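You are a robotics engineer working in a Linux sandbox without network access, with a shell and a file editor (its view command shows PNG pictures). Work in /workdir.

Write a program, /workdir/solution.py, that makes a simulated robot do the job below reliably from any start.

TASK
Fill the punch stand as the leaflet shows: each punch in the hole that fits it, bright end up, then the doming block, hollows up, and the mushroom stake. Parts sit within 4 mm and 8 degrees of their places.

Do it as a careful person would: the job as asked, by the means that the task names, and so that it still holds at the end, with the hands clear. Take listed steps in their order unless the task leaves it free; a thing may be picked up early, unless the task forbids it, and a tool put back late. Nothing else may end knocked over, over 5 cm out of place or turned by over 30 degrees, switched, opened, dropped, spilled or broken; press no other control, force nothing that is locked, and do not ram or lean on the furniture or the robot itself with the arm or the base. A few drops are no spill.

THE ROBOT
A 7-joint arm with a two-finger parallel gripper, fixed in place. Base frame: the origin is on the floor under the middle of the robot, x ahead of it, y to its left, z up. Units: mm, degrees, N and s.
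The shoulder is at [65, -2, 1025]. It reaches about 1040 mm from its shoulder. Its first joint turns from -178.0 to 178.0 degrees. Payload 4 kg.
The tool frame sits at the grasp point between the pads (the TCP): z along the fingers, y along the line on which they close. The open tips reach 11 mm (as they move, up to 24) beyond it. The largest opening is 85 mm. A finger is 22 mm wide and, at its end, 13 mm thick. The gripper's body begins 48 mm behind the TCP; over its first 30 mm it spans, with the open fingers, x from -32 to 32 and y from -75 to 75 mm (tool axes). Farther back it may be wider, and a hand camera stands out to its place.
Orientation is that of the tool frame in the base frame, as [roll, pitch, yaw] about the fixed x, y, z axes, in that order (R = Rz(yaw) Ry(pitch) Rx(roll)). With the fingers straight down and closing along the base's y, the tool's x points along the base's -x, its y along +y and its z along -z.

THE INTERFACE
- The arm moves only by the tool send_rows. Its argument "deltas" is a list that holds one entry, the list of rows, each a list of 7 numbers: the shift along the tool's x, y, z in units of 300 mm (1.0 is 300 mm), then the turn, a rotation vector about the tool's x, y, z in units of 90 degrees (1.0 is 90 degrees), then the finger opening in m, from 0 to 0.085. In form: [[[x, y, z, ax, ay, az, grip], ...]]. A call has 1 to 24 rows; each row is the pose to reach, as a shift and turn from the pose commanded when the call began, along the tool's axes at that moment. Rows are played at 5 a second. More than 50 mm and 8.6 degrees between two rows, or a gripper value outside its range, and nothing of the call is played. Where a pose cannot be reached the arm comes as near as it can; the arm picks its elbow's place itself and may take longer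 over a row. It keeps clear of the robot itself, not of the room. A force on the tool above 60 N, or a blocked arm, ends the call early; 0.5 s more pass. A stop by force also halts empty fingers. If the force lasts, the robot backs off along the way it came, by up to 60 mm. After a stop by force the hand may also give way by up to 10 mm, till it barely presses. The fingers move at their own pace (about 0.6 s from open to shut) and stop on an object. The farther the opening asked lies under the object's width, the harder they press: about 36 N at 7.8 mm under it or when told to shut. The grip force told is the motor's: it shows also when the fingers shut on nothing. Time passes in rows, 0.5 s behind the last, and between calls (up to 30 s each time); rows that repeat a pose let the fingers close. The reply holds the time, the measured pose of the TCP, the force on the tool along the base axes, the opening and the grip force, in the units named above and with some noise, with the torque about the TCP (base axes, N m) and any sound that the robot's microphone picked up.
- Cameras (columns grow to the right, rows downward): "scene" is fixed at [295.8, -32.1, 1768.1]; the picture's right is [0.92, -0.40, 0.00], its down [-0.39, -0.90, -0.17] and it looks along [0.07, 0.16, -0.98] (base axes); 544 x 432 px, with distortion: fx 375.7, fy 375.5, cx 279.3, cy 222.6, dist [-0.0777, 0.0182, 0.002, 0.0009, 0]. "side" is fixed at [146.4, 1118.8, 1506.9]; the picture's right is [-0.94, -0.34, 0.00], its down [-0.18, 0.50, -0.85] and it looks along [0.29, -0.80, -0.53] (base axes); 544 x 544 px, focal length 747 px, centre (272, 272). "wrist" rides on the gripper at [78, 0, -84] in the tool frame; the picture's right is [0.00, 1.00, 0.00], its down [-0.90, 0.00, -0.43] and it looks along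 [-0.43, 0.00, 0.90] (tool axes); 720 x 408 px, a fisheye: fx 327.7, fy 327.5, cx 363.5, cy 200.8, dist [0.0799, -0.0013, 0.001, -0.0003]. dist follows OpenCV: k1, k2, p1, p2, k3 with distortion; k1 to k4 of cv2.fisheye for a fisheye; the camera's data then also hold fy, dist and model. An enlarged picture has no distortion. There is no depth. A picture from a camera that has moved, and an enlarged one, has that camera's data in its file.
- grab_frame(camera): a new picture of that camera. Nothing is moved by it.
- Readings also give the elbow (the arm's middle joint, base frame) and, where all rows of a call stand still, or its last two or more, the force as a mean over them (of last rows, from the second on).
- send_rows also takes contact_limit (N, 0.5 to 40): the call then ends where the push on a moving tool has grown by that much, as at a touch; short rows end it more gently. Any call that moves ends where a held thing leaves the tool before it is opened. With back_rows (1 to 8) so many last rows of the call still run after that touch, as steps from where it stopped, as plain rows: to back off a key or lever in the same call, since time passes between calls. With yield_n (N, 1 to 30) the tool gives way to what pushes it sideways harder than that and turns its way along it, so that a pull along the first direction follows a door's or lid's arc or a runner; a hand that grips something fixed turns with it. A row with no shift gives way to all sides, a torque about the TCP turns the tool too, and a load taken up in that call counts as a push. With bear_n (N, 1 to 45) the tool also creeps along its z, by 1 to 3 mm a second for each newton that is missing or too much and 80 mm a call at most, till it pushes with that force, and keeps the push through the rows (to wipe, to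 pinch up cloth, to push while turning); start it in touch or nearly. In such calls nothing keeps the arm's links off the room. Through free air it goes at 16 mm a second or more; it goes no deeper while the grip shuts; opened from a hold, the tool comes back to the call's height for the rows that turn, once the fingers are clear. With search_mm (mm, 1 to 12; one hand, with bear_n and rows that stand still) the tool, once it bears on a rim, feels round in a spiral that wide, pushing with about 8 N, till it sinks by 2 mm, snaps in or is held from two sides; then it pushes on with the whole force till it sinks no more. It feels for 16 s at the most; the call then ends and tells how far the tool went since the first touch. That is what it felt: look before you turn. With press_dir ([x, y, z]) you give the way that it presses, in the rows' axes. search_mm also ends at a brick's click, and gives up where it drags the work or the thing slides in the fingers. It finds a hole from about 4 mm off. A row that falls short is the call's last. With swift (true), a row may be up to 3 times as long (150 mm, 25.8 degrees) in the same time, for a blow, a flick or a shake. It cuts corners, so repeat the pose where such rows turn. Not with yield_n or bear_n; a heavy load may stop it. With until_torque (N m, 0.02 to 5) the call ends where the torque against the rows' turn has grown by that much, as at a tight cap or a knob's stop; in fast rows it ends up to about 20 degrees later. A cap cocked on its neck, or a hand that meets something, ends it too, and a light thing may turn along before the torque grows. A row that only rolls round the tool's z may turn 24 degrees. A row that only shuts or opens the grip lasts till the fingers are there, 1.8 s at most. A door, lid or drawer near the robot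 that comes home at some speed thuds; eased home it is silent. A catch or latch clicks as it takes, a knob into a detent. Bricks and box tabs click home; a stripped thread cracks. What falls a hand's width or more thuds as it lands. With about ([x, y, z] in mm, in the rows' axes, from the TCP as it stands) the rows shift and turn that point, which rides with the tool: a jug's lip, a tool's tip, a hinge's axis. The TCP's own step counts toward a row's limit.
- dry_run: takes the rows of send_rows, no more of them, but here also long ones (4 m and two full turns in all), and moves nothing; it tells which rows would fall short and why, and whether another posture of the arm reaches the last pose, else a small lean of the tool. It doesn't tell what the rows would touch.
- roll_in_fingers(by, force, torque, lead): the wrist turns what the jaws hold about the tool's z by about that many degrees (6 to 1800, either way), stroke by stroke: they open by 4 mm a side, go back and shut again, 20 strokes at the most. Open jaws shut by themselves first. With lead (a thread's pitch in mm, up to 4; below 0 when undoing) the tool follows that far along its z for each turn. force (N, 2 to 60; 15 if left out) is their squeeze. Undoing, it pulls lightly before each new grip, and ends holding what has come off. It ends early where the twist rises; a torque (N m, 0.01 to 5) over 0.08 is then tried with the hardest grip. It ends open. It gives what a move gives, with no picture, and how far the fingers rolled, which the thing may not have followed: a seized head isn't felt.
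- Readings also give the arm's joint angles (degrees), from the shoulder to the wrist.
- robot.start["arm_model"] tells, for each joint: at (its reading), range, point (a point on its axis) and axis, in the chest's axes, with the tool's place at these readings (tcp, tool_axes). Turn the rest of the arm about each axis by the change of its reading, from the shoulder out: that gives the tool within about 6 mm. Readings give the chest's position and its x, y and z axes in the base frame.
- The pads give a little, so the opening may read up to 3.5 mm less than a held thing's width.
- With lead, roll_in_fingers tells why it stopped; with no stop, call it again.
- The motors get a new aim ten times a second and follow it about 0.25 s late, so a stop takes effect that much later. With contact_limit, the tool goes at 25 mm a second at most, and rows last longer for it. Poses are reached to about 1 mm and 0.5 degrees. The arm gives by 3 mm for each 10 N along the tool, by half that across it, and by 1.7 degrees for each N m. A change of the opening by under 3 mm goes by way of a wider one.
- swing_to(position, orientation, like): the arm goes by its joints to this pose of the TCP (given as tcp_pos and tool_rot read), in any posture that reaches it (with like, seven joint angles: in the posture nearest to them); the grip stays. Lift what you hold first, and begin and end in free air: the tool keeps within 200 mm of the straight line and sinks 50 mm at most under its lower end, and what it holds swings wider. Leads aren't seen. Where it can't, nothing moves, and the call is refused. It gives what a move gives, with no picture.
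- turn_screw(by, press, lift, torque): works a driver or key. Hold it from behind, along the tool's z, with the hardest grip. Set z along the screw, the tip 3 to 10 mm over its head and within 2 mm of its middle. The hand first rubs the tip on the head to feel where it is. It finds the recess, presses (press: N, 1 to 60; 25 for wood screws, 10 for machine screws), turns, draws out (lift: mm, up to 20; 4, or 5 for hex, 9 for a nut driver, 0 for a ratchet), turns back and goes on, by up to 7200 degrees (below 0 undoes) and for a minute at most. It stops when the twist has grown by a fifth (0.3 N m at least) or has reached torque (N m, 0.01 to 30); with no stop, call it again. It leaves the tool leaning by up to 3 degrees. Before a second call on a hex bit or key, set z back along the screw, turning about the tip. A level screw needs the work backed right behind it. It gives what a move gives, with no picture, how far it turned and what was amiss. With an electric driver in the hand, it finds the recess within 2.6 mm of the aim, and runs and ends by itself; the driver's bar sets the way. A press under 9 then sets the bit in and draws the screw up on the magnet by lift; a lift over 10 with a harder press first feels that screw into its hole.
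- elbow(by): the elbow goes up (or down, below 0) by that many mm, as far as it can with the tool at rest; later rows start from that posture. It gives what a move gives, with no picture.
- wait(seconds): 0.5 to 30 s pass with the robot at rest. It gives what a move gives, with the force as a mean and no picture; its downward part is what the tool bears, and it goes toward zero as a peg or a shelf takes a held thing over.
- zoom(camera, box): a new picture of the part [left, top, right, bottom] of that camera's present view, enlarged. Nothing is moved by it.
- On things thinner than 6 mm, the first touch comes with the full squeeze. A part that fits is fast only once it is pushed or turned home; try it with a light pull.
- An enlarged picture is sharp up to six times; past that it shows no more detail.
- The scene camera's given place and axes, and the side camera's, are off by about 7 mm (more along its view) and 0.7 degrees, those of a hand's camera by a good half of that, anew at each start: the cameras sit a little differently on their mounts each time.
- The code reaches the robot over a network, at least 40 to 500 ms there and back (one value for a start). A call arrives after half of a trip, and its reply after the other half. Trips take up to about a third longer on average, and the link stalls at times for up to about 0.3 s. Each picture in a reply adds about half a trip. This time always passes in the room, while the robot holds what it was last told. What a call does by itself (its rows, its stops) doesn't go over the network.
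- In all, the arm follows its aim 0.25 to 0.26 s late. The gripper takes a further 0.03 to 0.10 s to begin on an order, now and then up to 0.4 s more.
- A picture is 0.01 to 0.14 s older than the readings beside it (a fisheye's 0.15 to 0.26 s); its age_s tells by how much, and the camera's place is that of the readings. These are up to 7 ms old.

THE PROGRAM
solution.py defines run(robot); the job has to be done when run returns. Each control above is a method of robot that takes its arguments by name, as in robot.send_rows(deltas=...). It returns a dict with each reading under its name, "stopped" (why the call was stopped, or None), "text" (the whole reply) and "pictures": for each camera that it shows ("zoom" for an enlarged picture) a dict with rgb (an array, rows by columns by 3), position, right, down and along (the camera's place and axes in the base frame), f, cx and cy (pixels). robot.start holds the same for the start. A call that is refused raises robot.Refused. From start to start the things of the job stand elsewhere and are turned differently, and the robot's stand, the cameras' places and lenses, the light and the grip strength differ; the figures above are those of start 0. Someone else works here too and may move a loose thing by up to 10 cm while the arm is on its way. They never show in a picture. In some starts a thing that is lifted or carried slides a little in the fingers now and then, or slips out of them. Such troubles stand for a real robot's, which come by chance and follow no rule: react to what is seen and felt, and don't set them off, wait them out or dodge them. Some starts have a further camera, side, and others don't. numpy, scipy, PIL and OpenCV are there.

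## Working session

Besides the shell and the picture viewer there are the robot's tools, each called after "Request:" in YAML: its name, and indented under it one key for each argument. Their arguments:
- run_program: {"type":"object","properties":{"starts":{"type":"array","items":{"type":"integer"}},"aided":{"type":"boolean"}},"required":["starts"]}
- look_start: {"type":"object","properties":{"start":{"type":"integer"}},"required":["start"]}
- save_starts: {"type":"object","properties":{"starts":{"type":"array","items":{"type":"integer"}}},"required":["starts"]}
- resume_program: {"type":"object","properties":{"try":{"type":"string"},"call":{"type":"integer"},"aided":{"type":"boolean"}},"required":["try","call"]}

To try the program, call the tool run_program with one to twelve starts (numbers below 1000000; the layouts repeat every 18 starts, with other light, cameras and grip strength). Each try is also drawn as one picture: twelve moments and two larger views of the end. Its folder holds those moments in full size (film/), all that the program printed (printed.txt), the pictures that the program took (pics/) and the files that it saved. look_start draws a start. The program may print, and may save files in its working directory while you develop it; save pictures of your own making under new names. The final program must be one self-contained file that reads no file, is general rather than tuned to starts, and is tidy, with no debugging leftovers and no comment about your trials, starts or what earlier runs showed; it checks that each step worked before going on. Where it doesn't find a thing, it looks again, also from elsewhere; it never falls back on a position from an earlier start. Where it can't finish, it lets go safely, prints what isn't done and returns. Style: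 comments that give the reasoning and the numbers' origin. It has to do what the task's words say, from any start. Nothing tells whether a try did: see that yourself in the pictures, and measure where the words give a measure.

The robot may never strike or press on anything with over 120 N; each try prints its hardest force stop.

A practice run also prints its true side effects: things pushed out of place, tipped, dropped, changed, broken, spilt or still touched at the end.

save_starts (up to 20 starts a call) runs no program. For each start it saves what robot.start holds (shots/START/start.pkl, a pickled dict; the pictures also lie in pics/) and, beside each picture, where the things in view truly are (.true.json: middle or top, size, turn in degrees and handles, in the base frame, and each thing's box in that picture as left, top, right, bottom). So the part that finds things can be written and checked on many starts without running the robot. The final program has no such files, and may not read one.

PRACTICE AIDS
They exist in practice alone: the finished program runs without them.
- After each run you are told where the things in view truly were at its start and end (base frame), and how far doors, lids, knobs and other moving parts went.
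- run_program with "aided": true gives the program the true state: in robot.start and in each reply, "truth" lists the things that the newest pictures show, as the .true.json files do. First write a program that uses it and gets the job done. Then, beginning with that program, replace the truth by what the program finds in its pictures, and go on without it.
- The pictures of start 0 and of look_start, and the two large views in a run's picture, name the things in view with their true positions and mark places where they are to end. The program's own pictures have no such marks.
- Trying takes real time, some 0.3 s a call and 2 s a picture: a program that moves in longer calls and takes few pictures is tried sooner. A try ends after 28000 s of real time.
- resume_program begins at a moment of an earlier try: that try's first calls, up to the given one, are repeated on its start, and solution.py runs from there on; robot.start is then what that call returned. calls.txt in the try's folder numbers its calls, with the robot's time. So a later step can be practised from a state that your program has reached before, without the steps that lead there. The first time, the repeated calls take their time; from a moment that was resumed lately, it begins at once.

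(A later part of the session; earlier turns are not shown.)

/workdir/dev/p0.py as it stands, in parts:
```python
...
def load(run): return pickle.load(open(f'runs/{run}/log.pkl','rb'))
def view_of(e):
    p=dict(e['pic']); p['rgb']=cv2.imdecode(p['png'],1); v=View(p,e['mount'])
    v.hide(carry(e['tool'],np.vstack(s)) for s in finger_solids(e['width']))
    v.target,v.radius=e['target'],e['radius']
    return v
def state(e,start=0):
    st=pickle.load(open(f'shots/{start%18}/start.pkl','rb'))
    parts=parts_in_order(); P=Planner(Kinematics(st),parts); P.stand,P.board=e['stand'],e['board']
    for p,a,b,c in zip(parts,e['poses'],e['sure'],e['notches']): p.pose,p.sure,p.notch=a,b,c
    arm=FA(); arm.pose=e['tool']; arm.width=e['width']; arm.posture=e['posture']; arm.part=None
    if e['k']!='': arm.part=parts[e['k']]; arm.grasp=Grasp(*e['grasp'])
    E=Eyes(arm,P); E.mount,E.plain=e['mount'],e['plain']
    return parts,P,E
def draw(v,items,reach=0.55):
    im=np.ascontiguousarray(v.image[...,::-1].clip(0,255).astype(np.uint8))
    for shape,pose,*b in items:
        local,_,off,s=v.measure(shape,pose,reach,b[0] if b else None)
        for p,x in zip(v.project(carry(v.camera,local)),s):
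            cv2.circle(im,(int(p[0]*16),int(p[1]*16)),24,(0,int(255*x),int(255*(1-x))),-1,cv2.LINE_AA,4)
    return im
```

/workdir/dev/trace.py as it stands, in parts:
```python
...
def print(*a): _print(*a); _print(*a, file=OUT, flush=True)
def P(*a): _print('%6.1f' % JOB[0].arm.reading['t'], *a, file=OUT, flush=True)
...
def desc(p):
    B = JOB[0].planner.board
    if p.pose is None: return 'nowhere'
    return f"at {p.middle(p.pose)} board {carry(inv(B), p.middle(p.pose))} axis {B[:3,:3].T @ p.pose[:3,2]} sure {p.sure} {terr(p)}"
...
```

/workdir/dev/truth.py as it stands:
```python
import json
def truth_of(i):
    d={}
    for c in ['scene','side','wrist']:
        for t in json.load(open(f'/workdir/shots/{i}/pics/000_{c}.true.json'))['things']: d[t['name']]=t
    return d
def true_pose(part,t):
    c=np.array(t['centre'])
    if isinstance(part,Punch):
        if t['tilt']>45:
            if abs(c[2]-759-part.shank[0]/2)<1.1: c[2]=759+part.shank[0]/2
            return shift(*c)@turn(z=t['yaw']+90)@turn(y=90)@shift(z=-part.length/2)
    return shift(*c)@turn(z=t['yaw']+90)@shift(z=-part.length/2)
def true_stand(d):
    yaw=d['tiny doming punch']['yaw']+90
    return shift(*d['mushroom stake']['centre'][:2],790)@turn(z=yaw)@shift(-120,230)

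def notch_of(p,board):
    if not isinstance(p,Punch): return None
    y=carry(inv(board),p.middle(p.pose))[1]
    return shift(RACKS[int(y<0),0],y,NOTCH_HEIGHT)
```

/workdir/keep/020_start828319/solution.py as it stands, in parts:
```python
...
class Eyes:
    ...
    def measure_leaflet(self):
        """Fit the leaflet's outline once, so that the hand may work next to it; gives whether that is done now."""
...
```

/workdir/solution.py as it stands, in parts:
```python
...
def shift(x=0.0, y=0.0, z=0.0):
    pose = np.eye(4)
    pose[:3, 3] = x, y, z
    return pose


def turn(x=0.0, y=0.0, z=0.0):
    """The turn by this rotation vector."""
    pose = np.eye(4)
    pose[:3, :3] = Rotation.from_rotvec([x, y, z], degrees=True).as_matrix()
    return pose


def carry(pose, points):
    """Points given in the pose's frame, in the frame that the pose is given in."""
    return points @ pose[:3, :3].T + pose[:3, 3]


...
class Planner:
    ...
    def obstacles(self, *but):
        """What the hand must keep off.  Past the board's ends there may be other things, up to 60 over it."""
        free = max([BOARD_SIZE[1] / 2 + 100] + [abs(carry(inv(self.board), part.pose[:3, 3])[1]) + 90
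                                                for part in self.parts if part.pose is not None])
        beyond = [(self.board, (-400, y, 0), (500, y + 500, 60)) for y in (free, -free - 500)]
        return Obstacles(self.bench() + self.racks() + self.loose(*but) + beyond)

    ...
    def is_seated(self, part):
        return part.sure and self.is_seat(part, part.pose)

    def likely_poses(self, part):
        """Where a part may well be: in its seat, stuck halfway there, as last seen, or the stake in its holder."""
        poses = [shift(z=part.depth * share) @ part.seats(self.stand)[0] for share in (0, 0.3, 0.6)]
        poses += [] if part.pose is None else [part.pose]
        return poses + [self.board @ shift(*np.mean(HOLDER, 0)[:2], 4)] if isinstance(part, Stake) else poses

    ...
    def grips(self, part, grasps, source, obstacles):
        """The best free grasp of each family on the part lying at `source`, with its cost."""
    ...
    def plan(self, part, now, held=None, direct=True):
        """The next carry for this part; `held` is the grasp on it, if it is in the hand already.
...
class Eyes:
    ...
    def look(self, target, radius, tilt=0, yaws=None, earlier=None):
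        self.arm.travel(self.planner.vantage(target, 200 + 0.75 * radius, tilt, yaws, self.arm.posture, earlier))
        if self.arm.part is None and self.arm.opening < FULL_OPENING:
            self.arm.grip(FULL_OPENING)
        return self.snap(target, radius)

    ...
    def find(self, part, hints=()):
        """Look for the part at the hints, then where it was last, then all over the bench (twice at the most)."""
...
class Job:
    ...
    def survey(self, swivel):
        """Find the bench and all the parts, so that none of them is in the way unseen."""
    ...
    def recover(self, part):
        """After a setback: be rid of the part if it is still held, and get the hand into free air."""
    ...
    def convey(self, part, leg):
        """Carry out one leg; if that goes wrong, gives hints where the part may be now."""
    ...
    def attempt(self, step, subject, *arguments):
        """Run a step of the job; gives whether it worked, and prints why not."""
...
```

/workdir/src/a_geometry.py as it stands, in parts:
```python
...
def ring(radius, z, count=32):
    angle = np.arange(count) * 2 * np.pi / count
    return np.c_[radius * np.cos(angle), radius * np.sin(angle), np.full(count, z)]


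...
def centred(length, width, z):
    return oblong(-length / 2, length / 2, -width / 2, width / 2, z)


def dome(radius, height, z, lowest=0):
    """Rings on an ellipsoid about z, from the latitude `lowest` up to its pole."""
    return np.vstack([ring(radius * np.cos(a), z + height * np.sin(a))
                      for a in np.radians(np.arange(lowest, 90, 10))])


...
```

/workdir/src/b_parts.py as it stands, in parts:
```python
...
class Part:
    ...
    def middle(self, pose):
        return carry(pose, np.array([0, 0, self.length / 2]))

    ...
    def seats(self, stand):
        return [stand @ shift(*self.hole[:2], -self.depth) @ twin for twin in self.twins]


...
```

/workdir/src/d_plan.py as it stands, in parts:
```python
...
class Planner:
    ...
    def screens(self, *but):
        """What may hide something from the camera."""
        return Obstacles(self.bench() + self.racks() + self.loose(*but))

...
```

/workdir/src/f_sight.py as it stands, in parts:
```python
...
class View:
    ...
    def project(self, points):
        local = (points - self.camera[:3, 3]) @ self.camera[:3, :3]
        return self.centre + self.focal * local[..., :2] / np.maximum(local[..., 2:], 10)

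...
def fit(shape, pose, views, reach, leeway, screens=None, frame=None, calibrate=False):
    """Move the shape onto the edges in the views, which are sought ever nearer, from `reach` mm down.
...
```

Request:
resume_program:
  try: "020_start828319"
  call: 574
  aided: true

```text
start 828319: the program ran to its end; ended at 1790 s after 269 calls; force stops 0; side effects: none; picture: runs/022_start828319/film.png
truly, at the start (base frame, mm): medium doming punch middle [407.0, 528.0, 767.0], turned -90.0 degrees; narrow liner middle [394.0, 481.0, 763.0], turned 90.0 degrees; broad planisher middle [402.0, 433.0, 763.0], turned -90.0 degrees; tiny doming punch middle [403.0, 384.0, 764.0], turned -90.0 degrees; wide liner middle [402.0, 19.0, 765.0], turned -90.0 degrees; big doming punch middle [389.0, -31.0, 769.0], turned 90.0 degrees; slim planisher middle [400.0, -77.0, 762.0], turned -90.0 degrees; small doming punch middle [389.0, -126.0, 765.0], turned 90.0 degrees; doming block middle [459.0, 599.0, 743.0], turned 5.0 degrees; mushroom stake middle [547.0, -28.0, 791.0], turned -90.0 degrees; punch stand middle [427.0, 202.0, 767.0], turned -90.0 degrees; green work board middle [452.0, 202.0, 749.0], turned -90.0 degrees; leaflet middle [760.0, 212.0, 863.0], turned -88.0 degrees
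truly, at the end (base frame, mm): medium doming punch middle [474.0, 178.0, 810.0], turned 1.0 degrees; narrow liner middle [428.0, 293.0, 806.0], turned -90.0 degrees; broad planisher middle [428.0, 127.0, 809.0], turned -90.0 degrees; tiny doming punch middle [474.0, 287.0, 806.0], turned -119.0 degrees; wide liner middle [428.0, 243.0, 809.0], turned -90.0 degrees; big doming punch middle [474.0, 118.0, 813.0], turned -21.0 degrees; slim planisher middle [427.0, 187.0, 806.0], turned -90.0 degrees; small doming punch middle [474.0, 234.0, 808.0], turned 17.0 degrees; doming block middle [378.0, 255.0, 793.0], turned -90.0 degrees; mushroom stake middle [378.0, 147.0, 806.0], turned 0.0 degrees; punch stand middle [427.0, 202.0, 767.0], turned -90.0 degrees; green work board middle [452.0, 202.0, 749.0], turned -90.0 degrees; leaflet middle [760.0, 212.0, 863.0], turned -88.0 degrees
doming block: it does not seem to lie as it did
mushroom stake: it does not seem to lie as it did
[]
```

```bash
cd /workdir && cp bak/final_c.py solution.py; d=$(ls -d runs/022*); cut -c1-230 $d/trace.txt | grep -v "^          \(tiny\|small\|medium\|big\|narrow\|wide\|slim\|broad\)"
```

```text
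1287.0 bench [427.1 202.6 789.3] mount [0.6 2.8 3.9] [-0.2 -0.2  0.3] q [0.9, 0.48, 0.31, 0.31, 0.85, 0.84, 0.76, 0.87, 0.98, 0.98] board [ 25.3   0.2 -45. ] [-0.   0.   0.2]
1296.6 recognise #7 [548.1 -26.9 769.3] 172 fits 12 s
          mushroom sta [(98, 0.73, 105), (80, 0.67, 98)] at [552.1  38.3 762.7] board [  99.3 -164.8   18.4] axis [-0.   1.   0.2] sure True err [ 0.1 -2.7  1.7] tilt 80 yaw -118.0
1329.8 recognise #9 [471.3 532.9 769.3] 208 fits 8 s
          doming block [(145, 0.94, 123), (145, 0.94, 123)] at [469.7 538.6 758.3] board [ 18.5 335.8  14.1] axis [-0.  0. -1.] sure True err [-0.3  0.6  0.3] tilt 180 yaw -27.0
1356.2 recognise #11 [427.1 202.6 814.3] 0 fits 0 s
1356.2 PLAN doming block REST (270, 135, True) tip [ 1.4 14.4] cost 1.7 short 0.0 [ 40.  45.  -7. 114.  23. -24.  -5.] [ 7. 61.  5. 69. 24. 86. 32.] 2 s
1371.2   confirm #13 ok 0.92 69 [0.1 0.5 0.2] [ 0.2  0.2 -0. ] err [-0.3  0.6  0.3] tilt 180 yaw -27.0
1383.9   lifted w 50.1 of 50 [-0.3  0.   0.3] [-0.   0.2 -0. ]
1399.2   grasp #14 1 q0 0.97 q1 0.97 best 0.97 [ 0.4  0.3 -0. ] [ 0.3  0.2 -0.1] w 50.1 err [ 0.6  0.2 -0.1] t -> err [0.2 0.1 0.2] tilt 90 yaw -44.0
1402.7   stop send_rows stopped in row 10: the force on the tool changed by as much as was asked; the commanded pose now lies on the r [513.8, -107.7, 783.3] F [-0.8, 0.0, -3.3] 
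1402.7   lowered True short 0.0 left [0.9 0.1 1. ] F [-0.8, 0.0, -3.3]
1434.3 recognise #15 [ 503.4 -117.   769.3] 18 fits 0 s
          doming block [(126, 0.92, 109), (126, 0.92, 109)] at [ 504.5 -117.2  769.2] board [  51.1 -320.1   24.9] axis [-0.7 -0.7  0. ] sure True err [ 0.5 -0.2 -0.8] tilt 90 yaw -45.0
1434.3 PLAN doming block REST (270, 30, True) tip [3.  7.8] cost 0.7 short 0.0 [-59.  54.  -0. 113. 111. -63. -14.] [ 52.  59. -12.  67.  43.  69.  55.] 0 s
1449.6   confirm #17 NO 0.65 62 [-0.   0.4  0.5] [ 1.9  0.  -0.2] err [ 0.5 -0.2 -0.8] tilt 90 yaw -45.0
doming block: it does not seem to lie as it did
1475.9 recognise #18 [ 504.5 -117.2  769.3] 82 fits 5 s
          doming block [(173, 0.88, 109), (173, 0.88, 109)] at [ 504.5 -117.   769.8] board [  51.2 -320.    25.6] axis [-0.7 -0.7 -0. ] sure True err [ 0.5 -0.  -0.2] tilt 90 yaw -45.0
1475.9 PLAN doming block REST (180, 30, True) tip [3.  7.8] cost 0.7 short 0.0 [-60.  55.  -0. 112. 112. -65. -14.] [ 52.  59. -12.  67.  43.  69.  55.] 0 s
1496.8   confirm #20 ok 0.88 121 [ 0.  -0.1  0.5] [-0.1 -0.1  0.1] err [ 0.5 -0.  -0.2] tilt 90 yaw -45.0
1509.0   lifted w 49.7 of 50 [ 1.8  0.  -0.4] [-0.  -0.1 -0. ]
1529.7   grasp #21 86 q0 0.40 q1 0.35 best 0.91 [-2.  -0.1 -5. ] [ 0.3  0.9 -0.1] w 49.7 err [-0.2  0.5  4.5] t -> err [ 0.8 -0.  -0.7] tilt 1 yaw 45.0
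1540.3   lowered True short 0.0 left [-1.7  0.6  0.8] F [-1.0, -2.7, 2.0]
1563.8 recognise #23 [501.7 403.  769.3] 18 fits 0 s
          doming block [(276, 0.94, 237), (276, 0.94, 237)] at [499.7 403.9 757.8] board [ 48.  200.9  13.5] axis [0. 0. 1.] sure True err [-0.3 -0.1 -0.2] tilt 0 yaw 45.0
1563.8 PLAN doming block seat (0, 0, False) tip [0. 7.] cost 0.0 short 4.0 [47. 51.  9. 68. -8. 63. 98.] [ 47.  30.  12. 112. -10.  39. -29.] 0 s
1581.1   confirm #25 ok 0.83 113 [-0.  -0.1  0.4] [-0.3  0.4 -0.1] err [-0.3 -0.1 -0.2] tilt 0 yaw 45.0
1593.1   lifted w 50.1 of 50 [ 0.  -0.   0.6] [-0. -0.  0.]
1608.1   grasp #26 1 q0 0.88 q1 0.88 best 0.88 [ 0.8  0.  -0.4] [ 0.3 -0.3 -0.1] w 50.1 err [ 0.6 -0.1 -0.1] t -> err [-0.1 -0.2 -0.5] tilt 1 yaw -90.0
1608.1   stand ok 0.84 71 [ 0.1 -0.2  0. ]
1610.9   lowered True short 4.0 left [-0.2  0.   3.9] F [0.1, 0.0, -5.1]
1617.0   confirm #27 ok 0.82 93 [ 0.  -0.2 -1.3] [-0.4 -0.6 -0.1] err [-0.7 -0.2 -0.9] tilt 0 yaw -90.0
1617.0 PLAN mushroom stake REST (0, 90, False, 'spare') tip [ 9. 50.] cost 0.0 short 0.0 [ -2.  36.   2. 100. -17.  42. 107.] [ 38.  54.   3.  69. -15.  60. 106.] 1 s
1634.0   confirm #28 NO 0.9 89 [2.  0.3 2.1] [ 0.3 -0.2 -0.5] err [ 0.1 -2.7  1.7] tilt 80 yaw -118.0
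mushroom stake: it does not seem to lie as it did
1648.5 recognise #29 [552.1  38.3 769.3] 12 fits 0 s
          mushroom sta [(143, 0.82, 126), (143, 0.82, 126)] at [552.   40.8 760.4] board [  99.1 -162.3   16.2] axis [-0.   1.   0.2] sure True err [-0.  -0.2 -0.6] tilt 80 yaw -118.0
1648.5 PLAN mushroom stake REST (0, 90, False, 'spare') tip [ 9. 50.] cost 0.0 short 0.0 [ -6.  36.  -5. 101. -12.  39. 102.] [ 34.  54.  -6.  69.  -8.  59. 102.] 1 s
1654.7   confirm #31 ok 0.91 91 [-0.1 -0.1 -0.2] [ 0.1 -0.1 -0.1] err [-0.  -0.2 -0.6] tilt 80 yaw -118.0
1664.3   lifted w 18.1 of 18 [-1.6 -0.   1.3] [ 0.   0.3 -0. ]
1676.8   grasp #32 86 q0 0.79 q1 0.75 best 0.79 [-1.2 -0.5  0. ] [-0.   0.9 -0.1] w 17.6 err [ 1.3 -1.3 -0. ] t -> err [ 1.  -0.3  0.3] tilt 80 yaw -48.0
1684.2   stop send_rows stopped in row 10: the force on the tool changed by as much as was asked; the commanded pose now lies on the r [500.8, 402.0, 775.8] F [0.2, -1.1, -2.6] 
1684.2   lowered True short 0.0 left [ 0.7 -1.9  0.8] F [0.2, -1.1, -2.6]
1697.9 recognise #34 [501.7 403.  769.3] 10 fits 0 s
          mushroom sta [(146, 0.84, 130), (146, 0.84, 130)] at [501.3 399.8 760.1] board [ 49.6 196.8  15.8] axis [-0.7  0.7  0.2] sure True err [ 0.3 -0.2 -0.9] tilt 80 yaw -77.0
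1697.9 PLAN mushroom stake seat (0, 30, True) tip [ 5.  63.3] cost 1.5 short 0.0 [  75.   66.    7.   59.   40.   80. -135.] [ 23.  38.  10.  92. -13.  80.  -8.] 0 s
1717.1   confirm #36 ok 0.93 92 [-0.7  0.2  0.2] [ 0.   0.4 -0.3] err [ 0.3 -0.2 -0.9] tilt 80 yaw -77.0
1727.8   lifted w 41.7 of 42 [-1.8  0.  -0.3] [ 0.  -0.2  0. ]
1742.8   grasp #37 1 q0 0.95 q1 0.95 best 0.95 [-0.8  0.1 -0.1] [ 0.5  0.4 -0.7] w 41.7 err [-0.1  0.4 -0.2] t -> err [ 0.3 -0.1 -0.6] tilt 1 yaw -1.0
1742.8   stand ok 0.88 72 [ 0.3 -0.   0. ]
1751.4   lowered True short 0.0 left [-0.3 -0.   0.6] F [-0.2, -0.1, 2.1]
1758.2   confirm #38 ok 0.94 75 [-0.3  0.2 -0.2] [-0.  -0.6  0. ] err [-0.7  0.4 -0.1] tilt 0 yaw 0.0
1783.8 recognise #39 [427.1 202.6 814.3] 224 fits 5 s
          doming block [(191, 0.93, 159), (191, 0.93, 159)] at [378.2 255.7 792.1] board [-73.9  53.2  47.8] axis [-0. -0.  1.] sure True err [ 0.2  0.7 -0.9] tilt 0 yaw -90.0
          mushroom sta [(129, 0.92, 113), (129, 0.92, 113)] at [377.7 147.4 805.5] board [-74.8 -55.2  61.2] axis [ 0. -0.  1.] sure True err [-0.3  0.4 -0.5] tilt 0 yaw 0.0
[]
FINAL tiny doming punch [-0.2 -0.9  0.2] tilt 0 yaw -29
FINAL small doming punch [-0.2 -0.6  0.7] tilt 0 yaw 107
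FINAL medium doming punch [-0.2  0.5  0.7] tilt 0 yaw 91
FINAL big doming punch [-0.2  0.8  0.8] tilt 0 yaw 69
FINAL narrow liner [0.9 0.1 0.2] tilt 0 yaw 0
FINAL wide liner [0.9 0.6 0.7] tilt 0 yaw 0
FINAL slim planisher [-0.1 -1.   0.2] tilt 0 yaw 0
FINAL broad planisher [ 0.9 -0.3  0.8] tilt 0 yaw 0
FINAL doming block [0.7 0.2 0.9] tilt 0 yaw 0
FINAL mushroom stake [ 0.7 -0.4  0.1] tilt 0 yaw 90
1783.8 end, cpu 46
```

```bash
cd /workdir && cat > dev/hard.py <<'E'

def _run(robot):
    job=Job(robot); job.survey(0); pl,ey,arm=job.planner,job.eyes,job.arm; p=job.parts[9]
    def take(goals):
        ob=pl.obstacles(p); grips=pl.grips(p,p.grasps,p.pose,ob)+[(c,g._replace(family=(*g.family,'spare'))) for c,g in pl.grips(p,p.spare,p.pose,ob)]
        leg=pl.leg(p,p.pose,grips,[g@t for g in goals for t in p.twins],False,arm.posture)
        P('SETUP',leg and leg.grasp.family)
        if leg is None: return False
        ey.find(p,job.convey(p,leg)); return True
    def rest(x,y,z,way,lying):
        r=pl.board@shift(x,y)@turn(z=way)@lying@shift(z=-p.length/2)
        return shift(z=pl.board[2,3]+z-carry(r,np.vstack(p.solids))[:,2].min())@r
    def forget():
        P('FORGET',desc(p)); job.recover(p); pl.leaflet=None; p.pose,p.sure=pl.likely_poses(p)[-1],False
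        ey.look(pl.stand[:3,3],150); job.attempt(job.seat,p); P('RESULT',pl.is_seated(p),desc(p))
    def side():
        ey.find(p,job.convey(p,pl.plan(p,arm.posture,direct=False)))
    side()
    if take([rest(x,-150,0,w,turn(y=180)) for x in (110,130) for w in (0,30,60)]): forget()
    ey.measure_leaflet(); end=carry(inv(pl.board),pl.leaflet[:3,3])[1]-210; P('leaflet end',end)
    if pl.is_seated(p): side()
    for gap in (32,40,50,60):
        if take([rest(264,end-gap,-15,w,turn(y=79)) for w in (0,180)]): forget(); break
E
cat src/*.py dev/trace.py dev/hard.py > solution.py; python3 -c "import solution"
```

```text
(no output)
```

Request:
run_program:
  starts: [13,3]
  aided: true

```text
start 13: the program ran to its end; ended at 473 s after 187 calls; force stops 0; side effects: none; picture: runs/023_start13/film.png
truly, at the start (base frame, mm): medium doming punch middle [407.0, 528.0, 767.0], turned -90.0 degrees; narrow liner middle [394.0, 481.0, 763.0], turned 90.0 degrees; broad planisher middle [402.0, 433.0, 763.0], turned -90.0 degrees; tiny doming punch middle [403.0, 384.0, 764.0], turned -90.0 degrees; wide liner middle [402.0, 19.0, 765.0], turned -90.0 degrees; big doming punch middle [389.0, -31.0, 769.0], turned 90.0 degrees; slim planisher middle [400.0, -77.0, 762.0], turned -90.0 degrees; small doming punch middle [389.0, -126.0, 765.0], turned 90.0 degrees; doming block middle [459.0, 599.0, 743.0], turned 5.0 degrees; mushroom stake middle [547.0, -28.0, 791.0], turned -90.0 degrees; punch stand middle [427.0, 202.0, 767.0], turned -90.0 degrees; green work board middle [452.0, 202.0, 749.0], turned -90.0 degrees
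truly, at the end (base frame, mm): medium doming punch middle [407.0, 528.0, 767.0], turned -90.0 degrees; narrow liner middle [394.0, 481.0, 763.0], turned 90.0 degrees; broad planisher middle [402.0, 433.0, 763.0], turned -90.0 degrees; tiny doming punch middle [403.0, 384.0, 764.0], turned -90.0 degrees; wide liner middle [402.0, 19.0, 765.0], turned -90.0 degrees; big doming punch middle [389.0, -31.0, 769.0], turned 90.0 degrees; slim planisher middle [400.0, -77.0, 762.0], turned -90.0 degrees; small doming punch middle [389.0, -126.0, 765.0], turned 90.0 degrees; doming block middle [459.0, 599.0, 743.0], turned 5.0 degrees; mushroom stake middle [717.0, -52.0, 745.0], turned -150.0 degrees; leaflet middle [760.0, 212.0, 863.0], turned -88.0 degrees; green work board middle [452.0, 202.0, 749.0], turned -90.0 degrees; punch stand middle [427.0, 202.0, 767.0], turned -90.0 degrees
mushroom stake: the arm cannot take it anywhere from where it is

start 3: the program ran to its end; ended at 810 s after 318 calls; force stops 0; side effects: none; picture: runs/023_start3/film.png
truly, at the start (base frame, mm): medium doming punch middle [457.0, 378.0, 767.0], turned -90.0 degrees; narrow liner middle [444.0, 331.0, 763.0], turned 90.0 degrees; broad planisher middle [452.0, 283.0, 763.0], turned -90.0 degrees; tiny doming punch middle [453.0, 234.0, 764.0], turned -90.0 degrees; wide liner middle [452.0, -131.0, 765.0], turned -90.0 degrees; big doming punch middle [439.0, -181.0, 769.0], turned 90.0 degrees; slim planisher middle [450.0, -227.0, 762.0], turned -90.0 degrees; small doming punch middle [439.0, -276.0, 765.0], turned 90.0 degrees; doming block middle [348.0, 334.0, 758.0], turned 166.0 degrees; mushroom stake middle [597.0, -178.0, 791.0], turned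 -90.0 degrees
truly, at the end (base frame, mm): medium doming punch middle [457.0, 378.0, 767.0], turned -90.0 degrees; narrow liner middle [444.0, 331.0, 763.0], turned 90.0 degrees; broad planisher middle [452.0, 283.0, 763.0], turned -90.0 degrees; tiny doming punch middle [453.0, 234.0, 764.0], turned -90.0 degrees; wide liner middle [452.0, -131.0, 765.0], turned -90.0 degrees; big doming punch middle [439.0, -181.0, 769.0], turned 90.0 degrees; slim planisher middle [450.0, -227.0, 762.0], turned -90.0 degrees; small doming punch middle [439.0, -276.0, 765.0], turned 90.0 degrees; doming block middle [348.0, 334.0, 758.0], turned 166.0 degrees; mushroom stake middle [765.0, -225.0, 746.0], turned 155.0 degrees; blue name plate middle [467.0, 555.0, 766.0], turned -90.0 degrees; red name plate middle [515.0, 555.0, 766.0], turned -90.0 degrees; plate block middle [515.0, 555.0, 740.0], turned -90.0 degrees; yellow name plate middle [563.0, 555.0, 766.0], turned -90.0 degrees; blue checked cloth middle [553.0, 731.0, 747.0]
mushroom stake: it cannot be found
```

```bash
cd /workdir && cp bak/final_c.py solution.py; for d in runs/023*; do echo $d; cut -c1-200 $d/trace.txt | grep -v "^          \(tiny\|small\|medium\|big\|narrow\|wide\|slim\|broad\|doming\)\|FINAL [^m]\|stop send\|confirm.* ok\|lifted\|lowered True\|stand ok"; done
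```

```text
runs/023_start13
  71.8 bench [427.1 202.  790.1] mount [ 1.4 -2.  -0.6] [ 0.2 -0.5 -0.2] q [0.94, 0.46, 0.24, 0.28, 0.93, 0.94, 0.88, 0.95, 0.79, 0.61] board [ 24.9   0.2 -45. ] [ 0.  -0.   0.2]
 111.2 recognise #9 [396.7 457.  765. ] 976 fits 37 s
 156.3 recognise #11 [461.3 593.7 770.1] 380 fits 16 s
 193.1 recognise #13 [548.  -27.3 770.1] 18 fits 1 s
          mushroom sta [(101, 0.81, 90), (99, 0.8, 89)] at [547.1 -27.8 791.5] board [  94.1 -230.5   46.2] axis [-0.  0.  1.] sure True err [0.1 0.2 0.5] tilt 0 yaw -90.0
 193.1 PLAN mushroom stake REST (0, 45, True) tip [12.7 59.3] cost 1.0 short 0.0 [-27.  51.   6.  80. -41.  81. -39.] [  61.   63.    6.   59.   30.   69. -116.] 2 s
 229.2   grasp #16 1 q0 0.81 q1 0.81 best 0.81 [ 0.4 -0.8  0.1] [ 0.4 -0.  -1.4] w 41.5 err [ 0.3 -0.1  0.1] t -> err [-1.1 -0.8  0. ] tilt 78 yaw -45.0
 252.0 recognise #17 [541.1 402.6 770.1] 88 fits 6 s
          mushroom sta [(110, 0.73, 109), (110, 0.73, 109)] at [539.  401.9 761. ] board [ 87.9 199.2  16. ] axis [-0.7  0.7  0.2] sure True err [ 0.  -0.1  0. ] tilt 80 yaw -77.0
 252.0 SETUP None
 285.7 leaflet end -204.27529104709882
 285.7 SETUP None
 285.7 SETUP None
 285.7 SETUP (15, 90, False, 'spare')
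 319.4   grasp #22 86 q0 0.58 q1 0.83 best 0.88 [-2.3 -0.9 -0.6] [ 0.1  1.  -0. ] w 17.7 err [-1.9 -0.1  0.5] t -> err [ 0.2 -0.9  0.2] tilt 79 yaw 178.0
 347.8 recognise #24 [717.1 -50.9 770.1] 106 fits 6 s
          mushroom sta [(102, 0.72, 115), (97, 0.7, 110)] at [717.  -52.6 744.7] board [ 263.9 -256.    -0.6] axis [ 1.  -0.   0.2] sure True err [-0.  -0.6 -0.3] tilt 80 yaw -150.0
 347.8 FORGET at [717.  -52.6 744.7] board [ 263.9 -256.    -0.6] axis [ 1.  -0.   0.2] sure True err [-0.  -0.6 -0.3] tilt 80 yaw -150.0
 382.7 recognise #27 [548.  -27.3 770.1] 92 fits 5 s
          mushroom sta [(-3, 0.34, 2), (-3, 0.34, 2)] NOT FOUND
 415.2 recognise #29 [552.4 112.7 770.1] 180 fits 8 s
          mushroom sta [(14, 0.61, 19), (14, 0.61, 19)] NOT FOUND
 467.1 recognise #33 [722.9 -16.6 770.1] 112 fits 5 s
          mushroom sta [(110, 0.75, 109), (108, 0.74, 108)] at [716.8 -52.9 744.7] board [ 263.7 -256.3   -0.7] axis [ 1.  -0.   0.2] sure True err [-0.2 -0.9 -0.3] tilt 80 yaw -150.0
mushroom stake: the arm cannot take it anywhere from where it is
 467.1 RESULT False at [716.8 -52.9 744.7] board [ 263.7 -256.3   -0.7] axis [ 1.  -0.   0.2] sure True err [-0.2 -0.9 -0.3] tilt 80 yaw -150.0
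FINAL medium doming punch [-67.2 351.  -43.1] tilt 90 yaw 0
FINAL mushroom stake [ 339.7 -198.8  -61.9] tilt 80 yaw -60
 467.1 end, cpu 99
runs/023_start3
  56.5 bench [476.9  52.4 789.5] mount [-0.3  1.   4. ] [-0.1  0.3 -0.1] q [0.91, 0.44, 0.23, 0.27, 0.91, 0.94, 0.84, 0.94, 0.77, 0.77] board [ 24.9  -0.1 -45. ] [-0.  -0.   0.1]
  87.2 recognise #9 [446.9 307.1 764.5] 1014 fits 40 s
 131.7 recognise #11 [ 613.4 -174.1  769.5] 158 fits 9 s
          mushroom sta [(109, 0.85, 103), (109, 0.85, 103)] at [ 597.5 -177.8  790.7] board [  95.  -230.3   46.2] axis [-0. -0.  1.] sure True err [ 0.5  0.2 -0.3] tilt 0 yaw -90.0
 160.2 recognise #13 [353.5 329.9 769.5] 192 fits 8 s
 160.2 PLAN mushroom stake REST (90, 45, True) tip [12.7 59.3] cost 1.0 short 0.0 [10. 49.  1. 85. 49. 65. 52.] [  45.   53.   -2.   83.   46.   54. -121.] 2 s
 207.9   grasp #16 86 q0 0.68 q1 0.68 best 0.72 [ 1.7  0.6 -1.3] [-0.3 -1.2  1.2] w 41.5 err [ 0.7 -1.3  0.5] t -> err [ 1.1 -0.2 -0.9] tilt 78 yaw 135.0
 231.6 recognise #18 [591.3 252.5 769.5] 88 fits 6 s
          mushroom sta [(107, 0.72, 112), (107, 0.72, 112)] at [591.5 255.4 759.8] board [ 90.2 202.9  15.3] axis [-0.7  0.7  0.2] sure True err [ 0.5  0.4 -1.2] tilt 80 yaw 168.0
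 231.6 SETUP None
 263.4 leaflet end -227.76804738853085
 263.4 SETUP None
 263.4 SETUP None
 263.4 SETUP (0, 45, False)
 299.4   grasp #23 86 q0 0.57 q1 0.65 best 0.74 [ 1.   0.7 -1.9] [-0.1  0.4 -0.1] w 41.9 err [0.3 0.2 0. ] tilt -> err [ 2.3 -0.6 -0.8] tilt 79 yaw -170.0
 333.4 recognise #25 [ 766.6 -224.8  769.5] 126 fits 7 s
          mushroom sta [(88, 0.69, 104), (88, 0.69, 104)] at [ 765.  -224.9  744.4] board [ 262.5 -277.9   -0.1] axis [-1.  -0.   0.2] sure True err [ 0.   0.1 -1.6] tilt 80 yaw 155.0
 333.4 FORGET at [ 765.  -224.9  744.4] board [ 262.5 -277.9   -0.1] axis [-1.  -0.   0.2] sure True err [ 0.   0.1 -1.6] tilt 80 yaw 155.0
 358.1 recognise #28 [ 597.4 -177.5  769.5] 106 fits 6 s
          mushroom sta [(11, 0.46, 20), (9, 0.45, 20)] NOT FOUND
 381.4 recognise #30 [602.1 -37.4 769.5] 136 fits 7 s
          mushroom sta [(8, 0.42, 43), (7, 0.42, 45)] NOT FOUND
 440.6 recognise #34 [ 772.4 -167.   769.5] 116 fits 5 s
          mushroom sta [(42, 0.52, 72), (31, 0.49, 71)] NOT FOUND
 454.1 recognise #36 [ 412.5 -217.9  769.5] 138 fits 6 s
          mushroom sta [(5, 0.48, 4), (5, 0.48, 4)] NOT FOUND
 475.1 recognise #38 [ 603.  -397.4  769.5] 108 fits 5 s
          mushroom sta [(-14, 0.23, 5), (-14, 0.23, 5)] NOT FOUND
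 493.8 recognise #40 [412.1 -37.9 769.5] 114 fits 6 s
          mushroom sta [(10, 0.43, 62), (10, 0.43, 62)] NOT FOUND
 514.6 recognise #42 [ 772.9 -347.   769.5] 158 fits 6 s
          mushroom sta [(16, 0.45, 66), (2, 0.41, 63)] NOT FOUND
 537.9 recognise #44 [ 413.  -397.9  769.5] 116 fits 5 s
          mushroom sta [(6, 0.45, 23), (6, 0.45, 23)] NOT FOUND
 551.5 recognise #46 [601.6 142.6 769.5] 168 fits 7 s
          mushroom sta [(-11, 0.25, 5), (-11, 0.25, 5)] NOT FOUND
 589.8 recognise #48 [ 262.4 -168.4  769.5] 124 fits 5 s
          mushroom sta [(-11, 0.12, 0), (-11, 0.12, 0)] NOT FOUND
 606.4 recognise #50 [411.6 142.  769.5] 56 fits 4 s
          mushroom sta [(-3, 0.37, 16), (-3, 0.37, 16)] NOT FOUND
 623.1 recognise #52 [ 262.9 -348.4  769.5] 102 fits 5 s
          mushroom sta [(8, 0.56, 5), (8, 0.56, 5)] NOT FOUND
 647.0 recognise #54 [771.2 273.  769.5] 92 fits 5 s
          mushroom sta [(0, 0.0, 0), (0, 0.0, 0)] NOT FOUND
 663.0 recognise #56 [601.1 322.6 769.5] 62 fits 5 s
          mushroom sta [(0, 0.4, 2), (-2, 0.38, 1)] NOT FOUND
 685.4 recognise #58 [411.1 322.  769.5] 98 fits 7 s
          mushroom sta [(19, 0.53, 24), (18, 0.53, 24)] NOT FOUND
 720.2 recognise #60 [261.2 271.6 769.5] 106 fits 7 s
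          mushroom sta [(-51, 0.25, 42), (-51, 0.21, 21)] NOT FOUND
 745.1 recognise #62 [770.7 453.  769.5] 162 fits 6 s
          mushroom sta [(0, 0.0, 0), (0, 0.0, 0)] NOT FOUND
 764.3 recognise #64 [600.6 502.6 769.5] 152 fits 6 s
          mushroom sta [(-11, 0.31, 13), (-11, 0.31, 13)] NOT FOUND
 779.0 recognise #66 [410.6 502.  769.5] 182 fits 7 s
          mushroom sta [(-4, 0.04, 0), (-4, 0.04, 0)] NOT FOUND
 805.6 recognise #68 [260.7 451.6 769.5] 76 fits 4 s
          mushroom sta [(-19, 0.24, 4), (-20, 0.24, 4)] NOT FOUND
mushroom stake: it cannot be found
 805.6 RESULT False at [ 597.4 -177.5  791.2] board [  95.  -230.    46.7] axis [0. 0. 1.] sure False err [-167.6   47.5   45.2] tilt 80 yaw 155.0
FINAL medium doming punch [-67.1 350.7 -42.5] tilt 90 yaw 0
FINAL mushroom stake [ 337.9 -222.1  -60.2] tilt 80 yaw -115
 805.6 end, cpu 202
```

```bash
cd /workdir && export OMP_NUM_THREADS=1 OPENBLAS_NUM_THREADS=1 && cat > dev/l5.py <<'E'
exec(open('dev/p0.py').read())
tiles=[]
def crop(p,v,pose,sc):
    c=v.project(p.middle(pose)).astype(int); im=draw(v,[(p,pose,sc)]); r=int(62*v.focal/norm(p.middle(pose)-v.camera[:3,3])); im=np.pad(im,((400,400),(400,400),(0,0)))[c[1]+400-r:c[1]+400+r,c[0]+400-r:c[0]+400+r]; return cv2.resize(cv2.convertScaleAbs(im,alpha=1.4),(420,420),interpolation=cv2.INTER_CUBIC)
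rows=[]
for run,n,k in (('023_start13',17,19),('023_start13',24,26),('023_start3',18,20),('023_start3',25,27),('023_start3',34,27),('022_start828319',34,36)):
    L=load(run); parts,P,E=state(L[n],0); p=parts[9]; vs=[view_of(L[n]),view_of(L[n+1])]; P.leaflet=P.board@shift(900); sc=P.screens(p)
    m=fit(p,L[k]['poses'][9] if L[k]['sure'][9] or run!='023_start3' else L[k-1]['poses'][9],vs,2,(2,2,2,2,2,3),sc); print(run,n,round(m.quality,2),[round(fit(p,m.pose,[v],2,(2,2,2,2,2,3),sc).quality,2) for v in vs])
    tiles+=[crop(p,v,m.pose,sc) for v in vs]
cv2.imwrite('/tmp/l.png',np.vstack([np.hstack(tiles[i:i+4]) for i in (0,4,8)]))
E
python3 dev/l5.py
```

```text
023_start13 17 0.73 [np.float64(0.79), np.float64(0.79)]
023_start13 24 0.01 [np.float64(0.0), np.float64(0.01)]
023_start3 18 0.71 [np.float64(0.74), np.float64(0.69)]
023_start3 25 0.64 [np.float64(0.65), np.float64(0.61)]
023_start3 34 0.67 [np.float64(0.65), np.float64(0.68)]
022_start828319 34 0.84 [np.float64(0.77), np.float64(0.86)]
```

View /tmp/l.png

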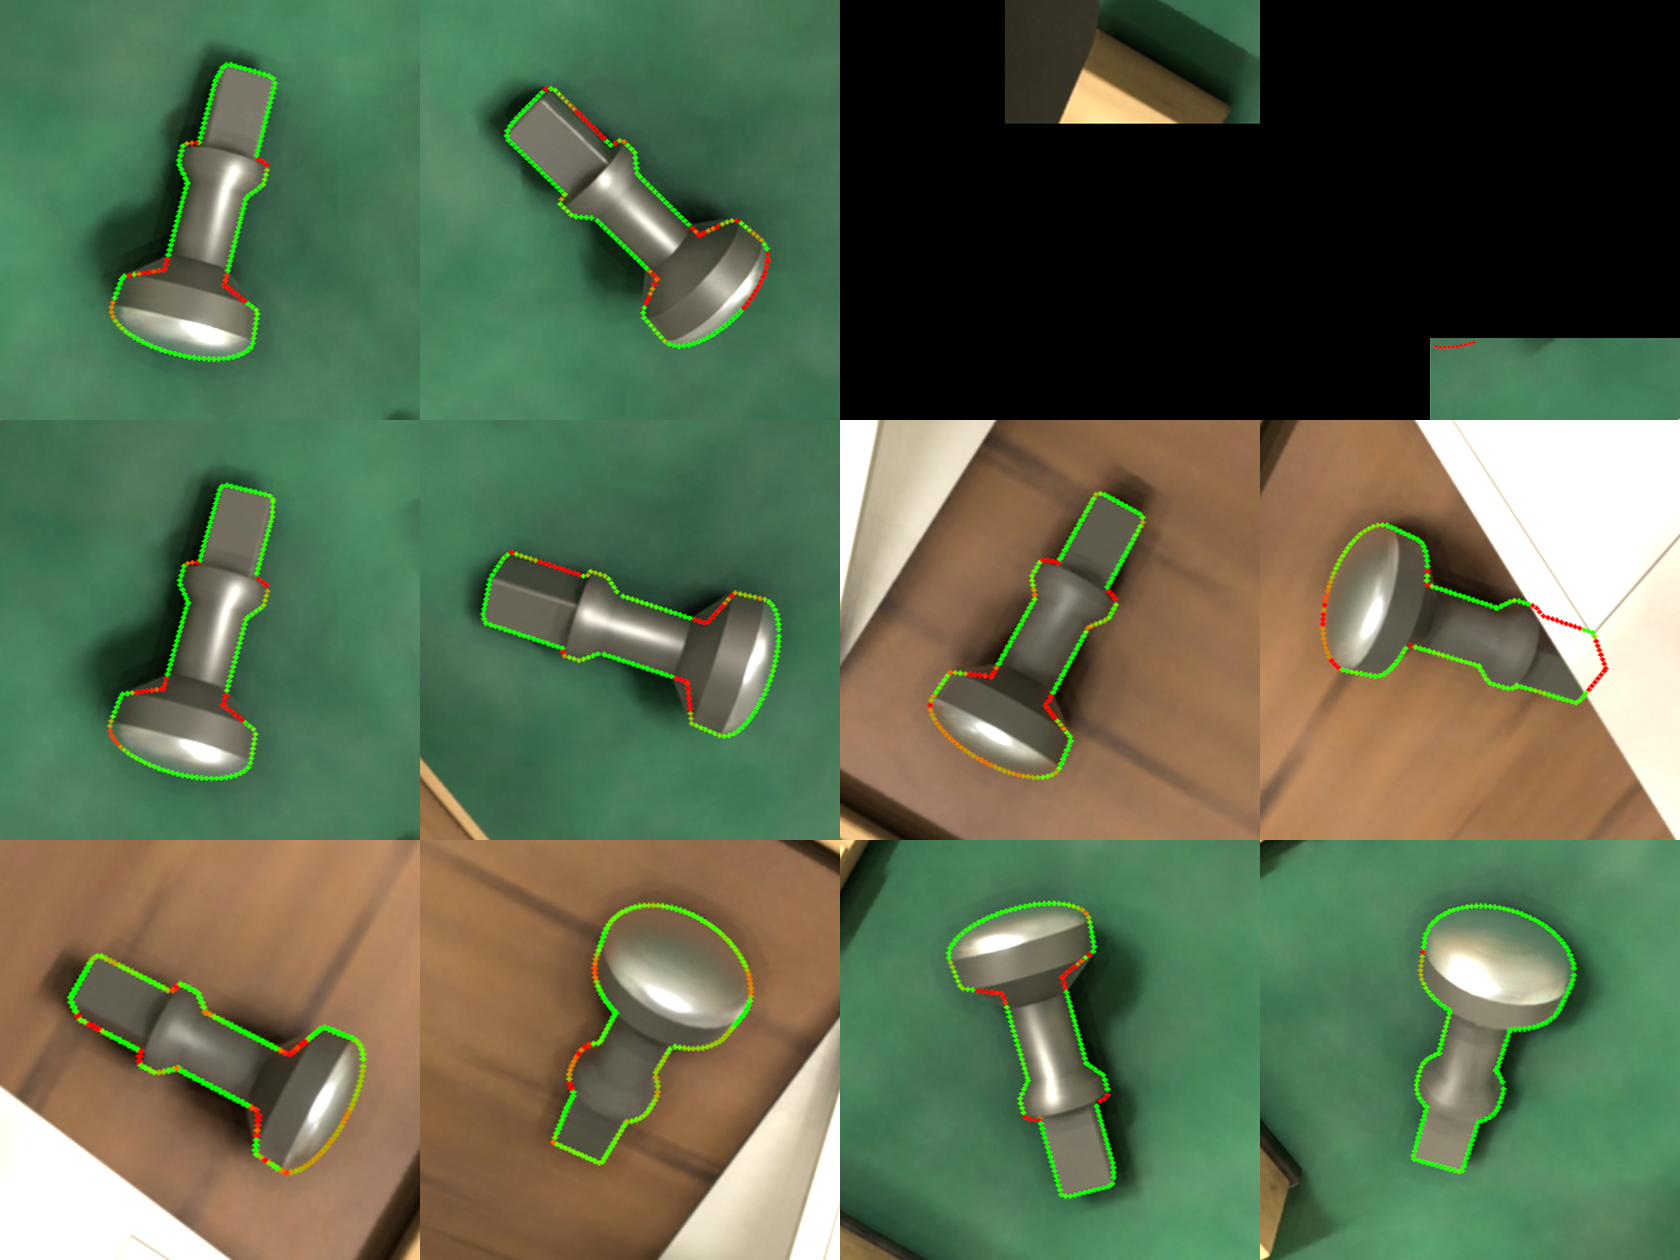

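```bash
cd /workdir && export OMP_NUM_THREADS=1 OPENBLAS_NUM_THREADS=1 && cat > dev/l4.py <<'E'
exec(open('dev/p0.py').read())
L=load('020_start828319'); sets=[]
T=np.array([452,-28,787.]); down=shift(*T)@turn(z=-7)@turn(y=180)@shift(z=-42.25)
for n in (10,18):
    parts,P,E=state(L[n],828319); sets.append((down,[view_of(L[n]),view_of(L[n+1])],P.screens(parts[9])))
parts,P,E=state(L[9],828319); sets.append((parts[9].pose,[view_of(L[7]),view_of(L[8])],P.screens(parts[9])))
for run in ('012_start71','012_start57'):
    L=load(run); parts,P,E=state(L[-2],0); sets.append((parts[9].seats(P.stand)[0],[view_of(L[-3]),view_of(L[-2])],P.screens(parts[9])))
    e=[e for e in L if e['k']==9][0]; parts,P,E=state(e,0); sets.append((parts[9].pose,[view_of(e)],P.screens(parts[9])))
for run,n,k in (('023_start13',17,19),('023_start13',33,-1),('023_start3',18,20),('022_start828319',34,36),('022_start828319',29,31)):
    L=load(run); parts,P,E=state(L[n],0); P.leaflet=P.board@shift(900)
    for i in (0,1): sets.append((L[k]['poses'][9],[view_of(L[n+i])],P.screens(parts[9])))
p=parts[9]
names='tang ch c0 rc c1 c2 rn n1 r1 z1 r2 z2 h'.split()
def ev(x):
    tang,ch,c0,rc,c1,c2,rn,n1,r1,z1,r2,z2,h=x
    p.solids=[np.vstack([centred(tang-2*ch,tang-2*ch,0),centred(tang,tang,ch),centred(tang,tang,c0)]),np.vstack([ring(rc,c0),ring(rc,c1),ring(rn,c2)]),np.vstack([ring(rn,c2),ring(rn,n1)]),np.vstack([ring(rn,n1),ring(r1,z1),dome(r2,h,z2)])]
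    return np.array([fit(p,pose,vs,2,(2,2,2,2,2,3),sc).quality for pose,vs,sc in sets])
x=np.array([16,1.5,26,13,31,36,9,63,20.2,68,21,77,8.5]); print(ev(x)*100)
x[7]=60; q=ev(x); print(x,q*100)
for step in (1,.5,.5):
    for i in range(len(x)):
        for s in (1,-1):
            while True:
                y=x.copy(); y[i]+=s*step*(0.4 if names[i][0] in 'rt' else 1); r=ev(y)
                if r.sum()>q.sum()+.02: x,q=y,r
                else: break
    print(x,q*100,flush=True)
E
timeout 570 python3 dev/l4.py
```

```text
[87.7 80.5 90.5 83.2 93.2 82.9 96.  78.8 78.8 74.6 66.  73.8 68.8 76.6 85.7 83.8 91.5]
[16.   1.5 26.  13.  31.  36.   9.  60.  20.2 68.  21.  77.   8.5] [87.7 80.5 90.5 83.5 93.2 82.9 96.  81.1 80.  80.6 69.2 78.  71.6 79.8 86.2 84.9 91.4]
[16.   1.5 27.  13.  31.  36.   9.4 59.  20.2 68.  21.  77.   8.5] [87.1 80.8 91.  83.2 93.4 83.8 94.9 90.2 84.3 78.8 72.6 85.6 82.6 88.4 90.3 93.7 92. ]
[16.   1.5 27.  13.  31.  36.   9.2 59.  20.  68.  21.  77.   8.5] [88.1 81.1 91.4 83.6 92.8 84.4 94.4 90.2 85.3 80.2 72.1 85.7 83.  89.1 90.3 93.9 92. ]
[16.   1.5 27.  13.  31.  36.   9.2 59.  20.  68.  21.  77.   8.5] [88.1 81.1 91.4 83.6 92.8 84.4 94.4 90.2 85.3 80.2 72.1 85.7 83.  89.1 90.3 93.9 92. ]
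```

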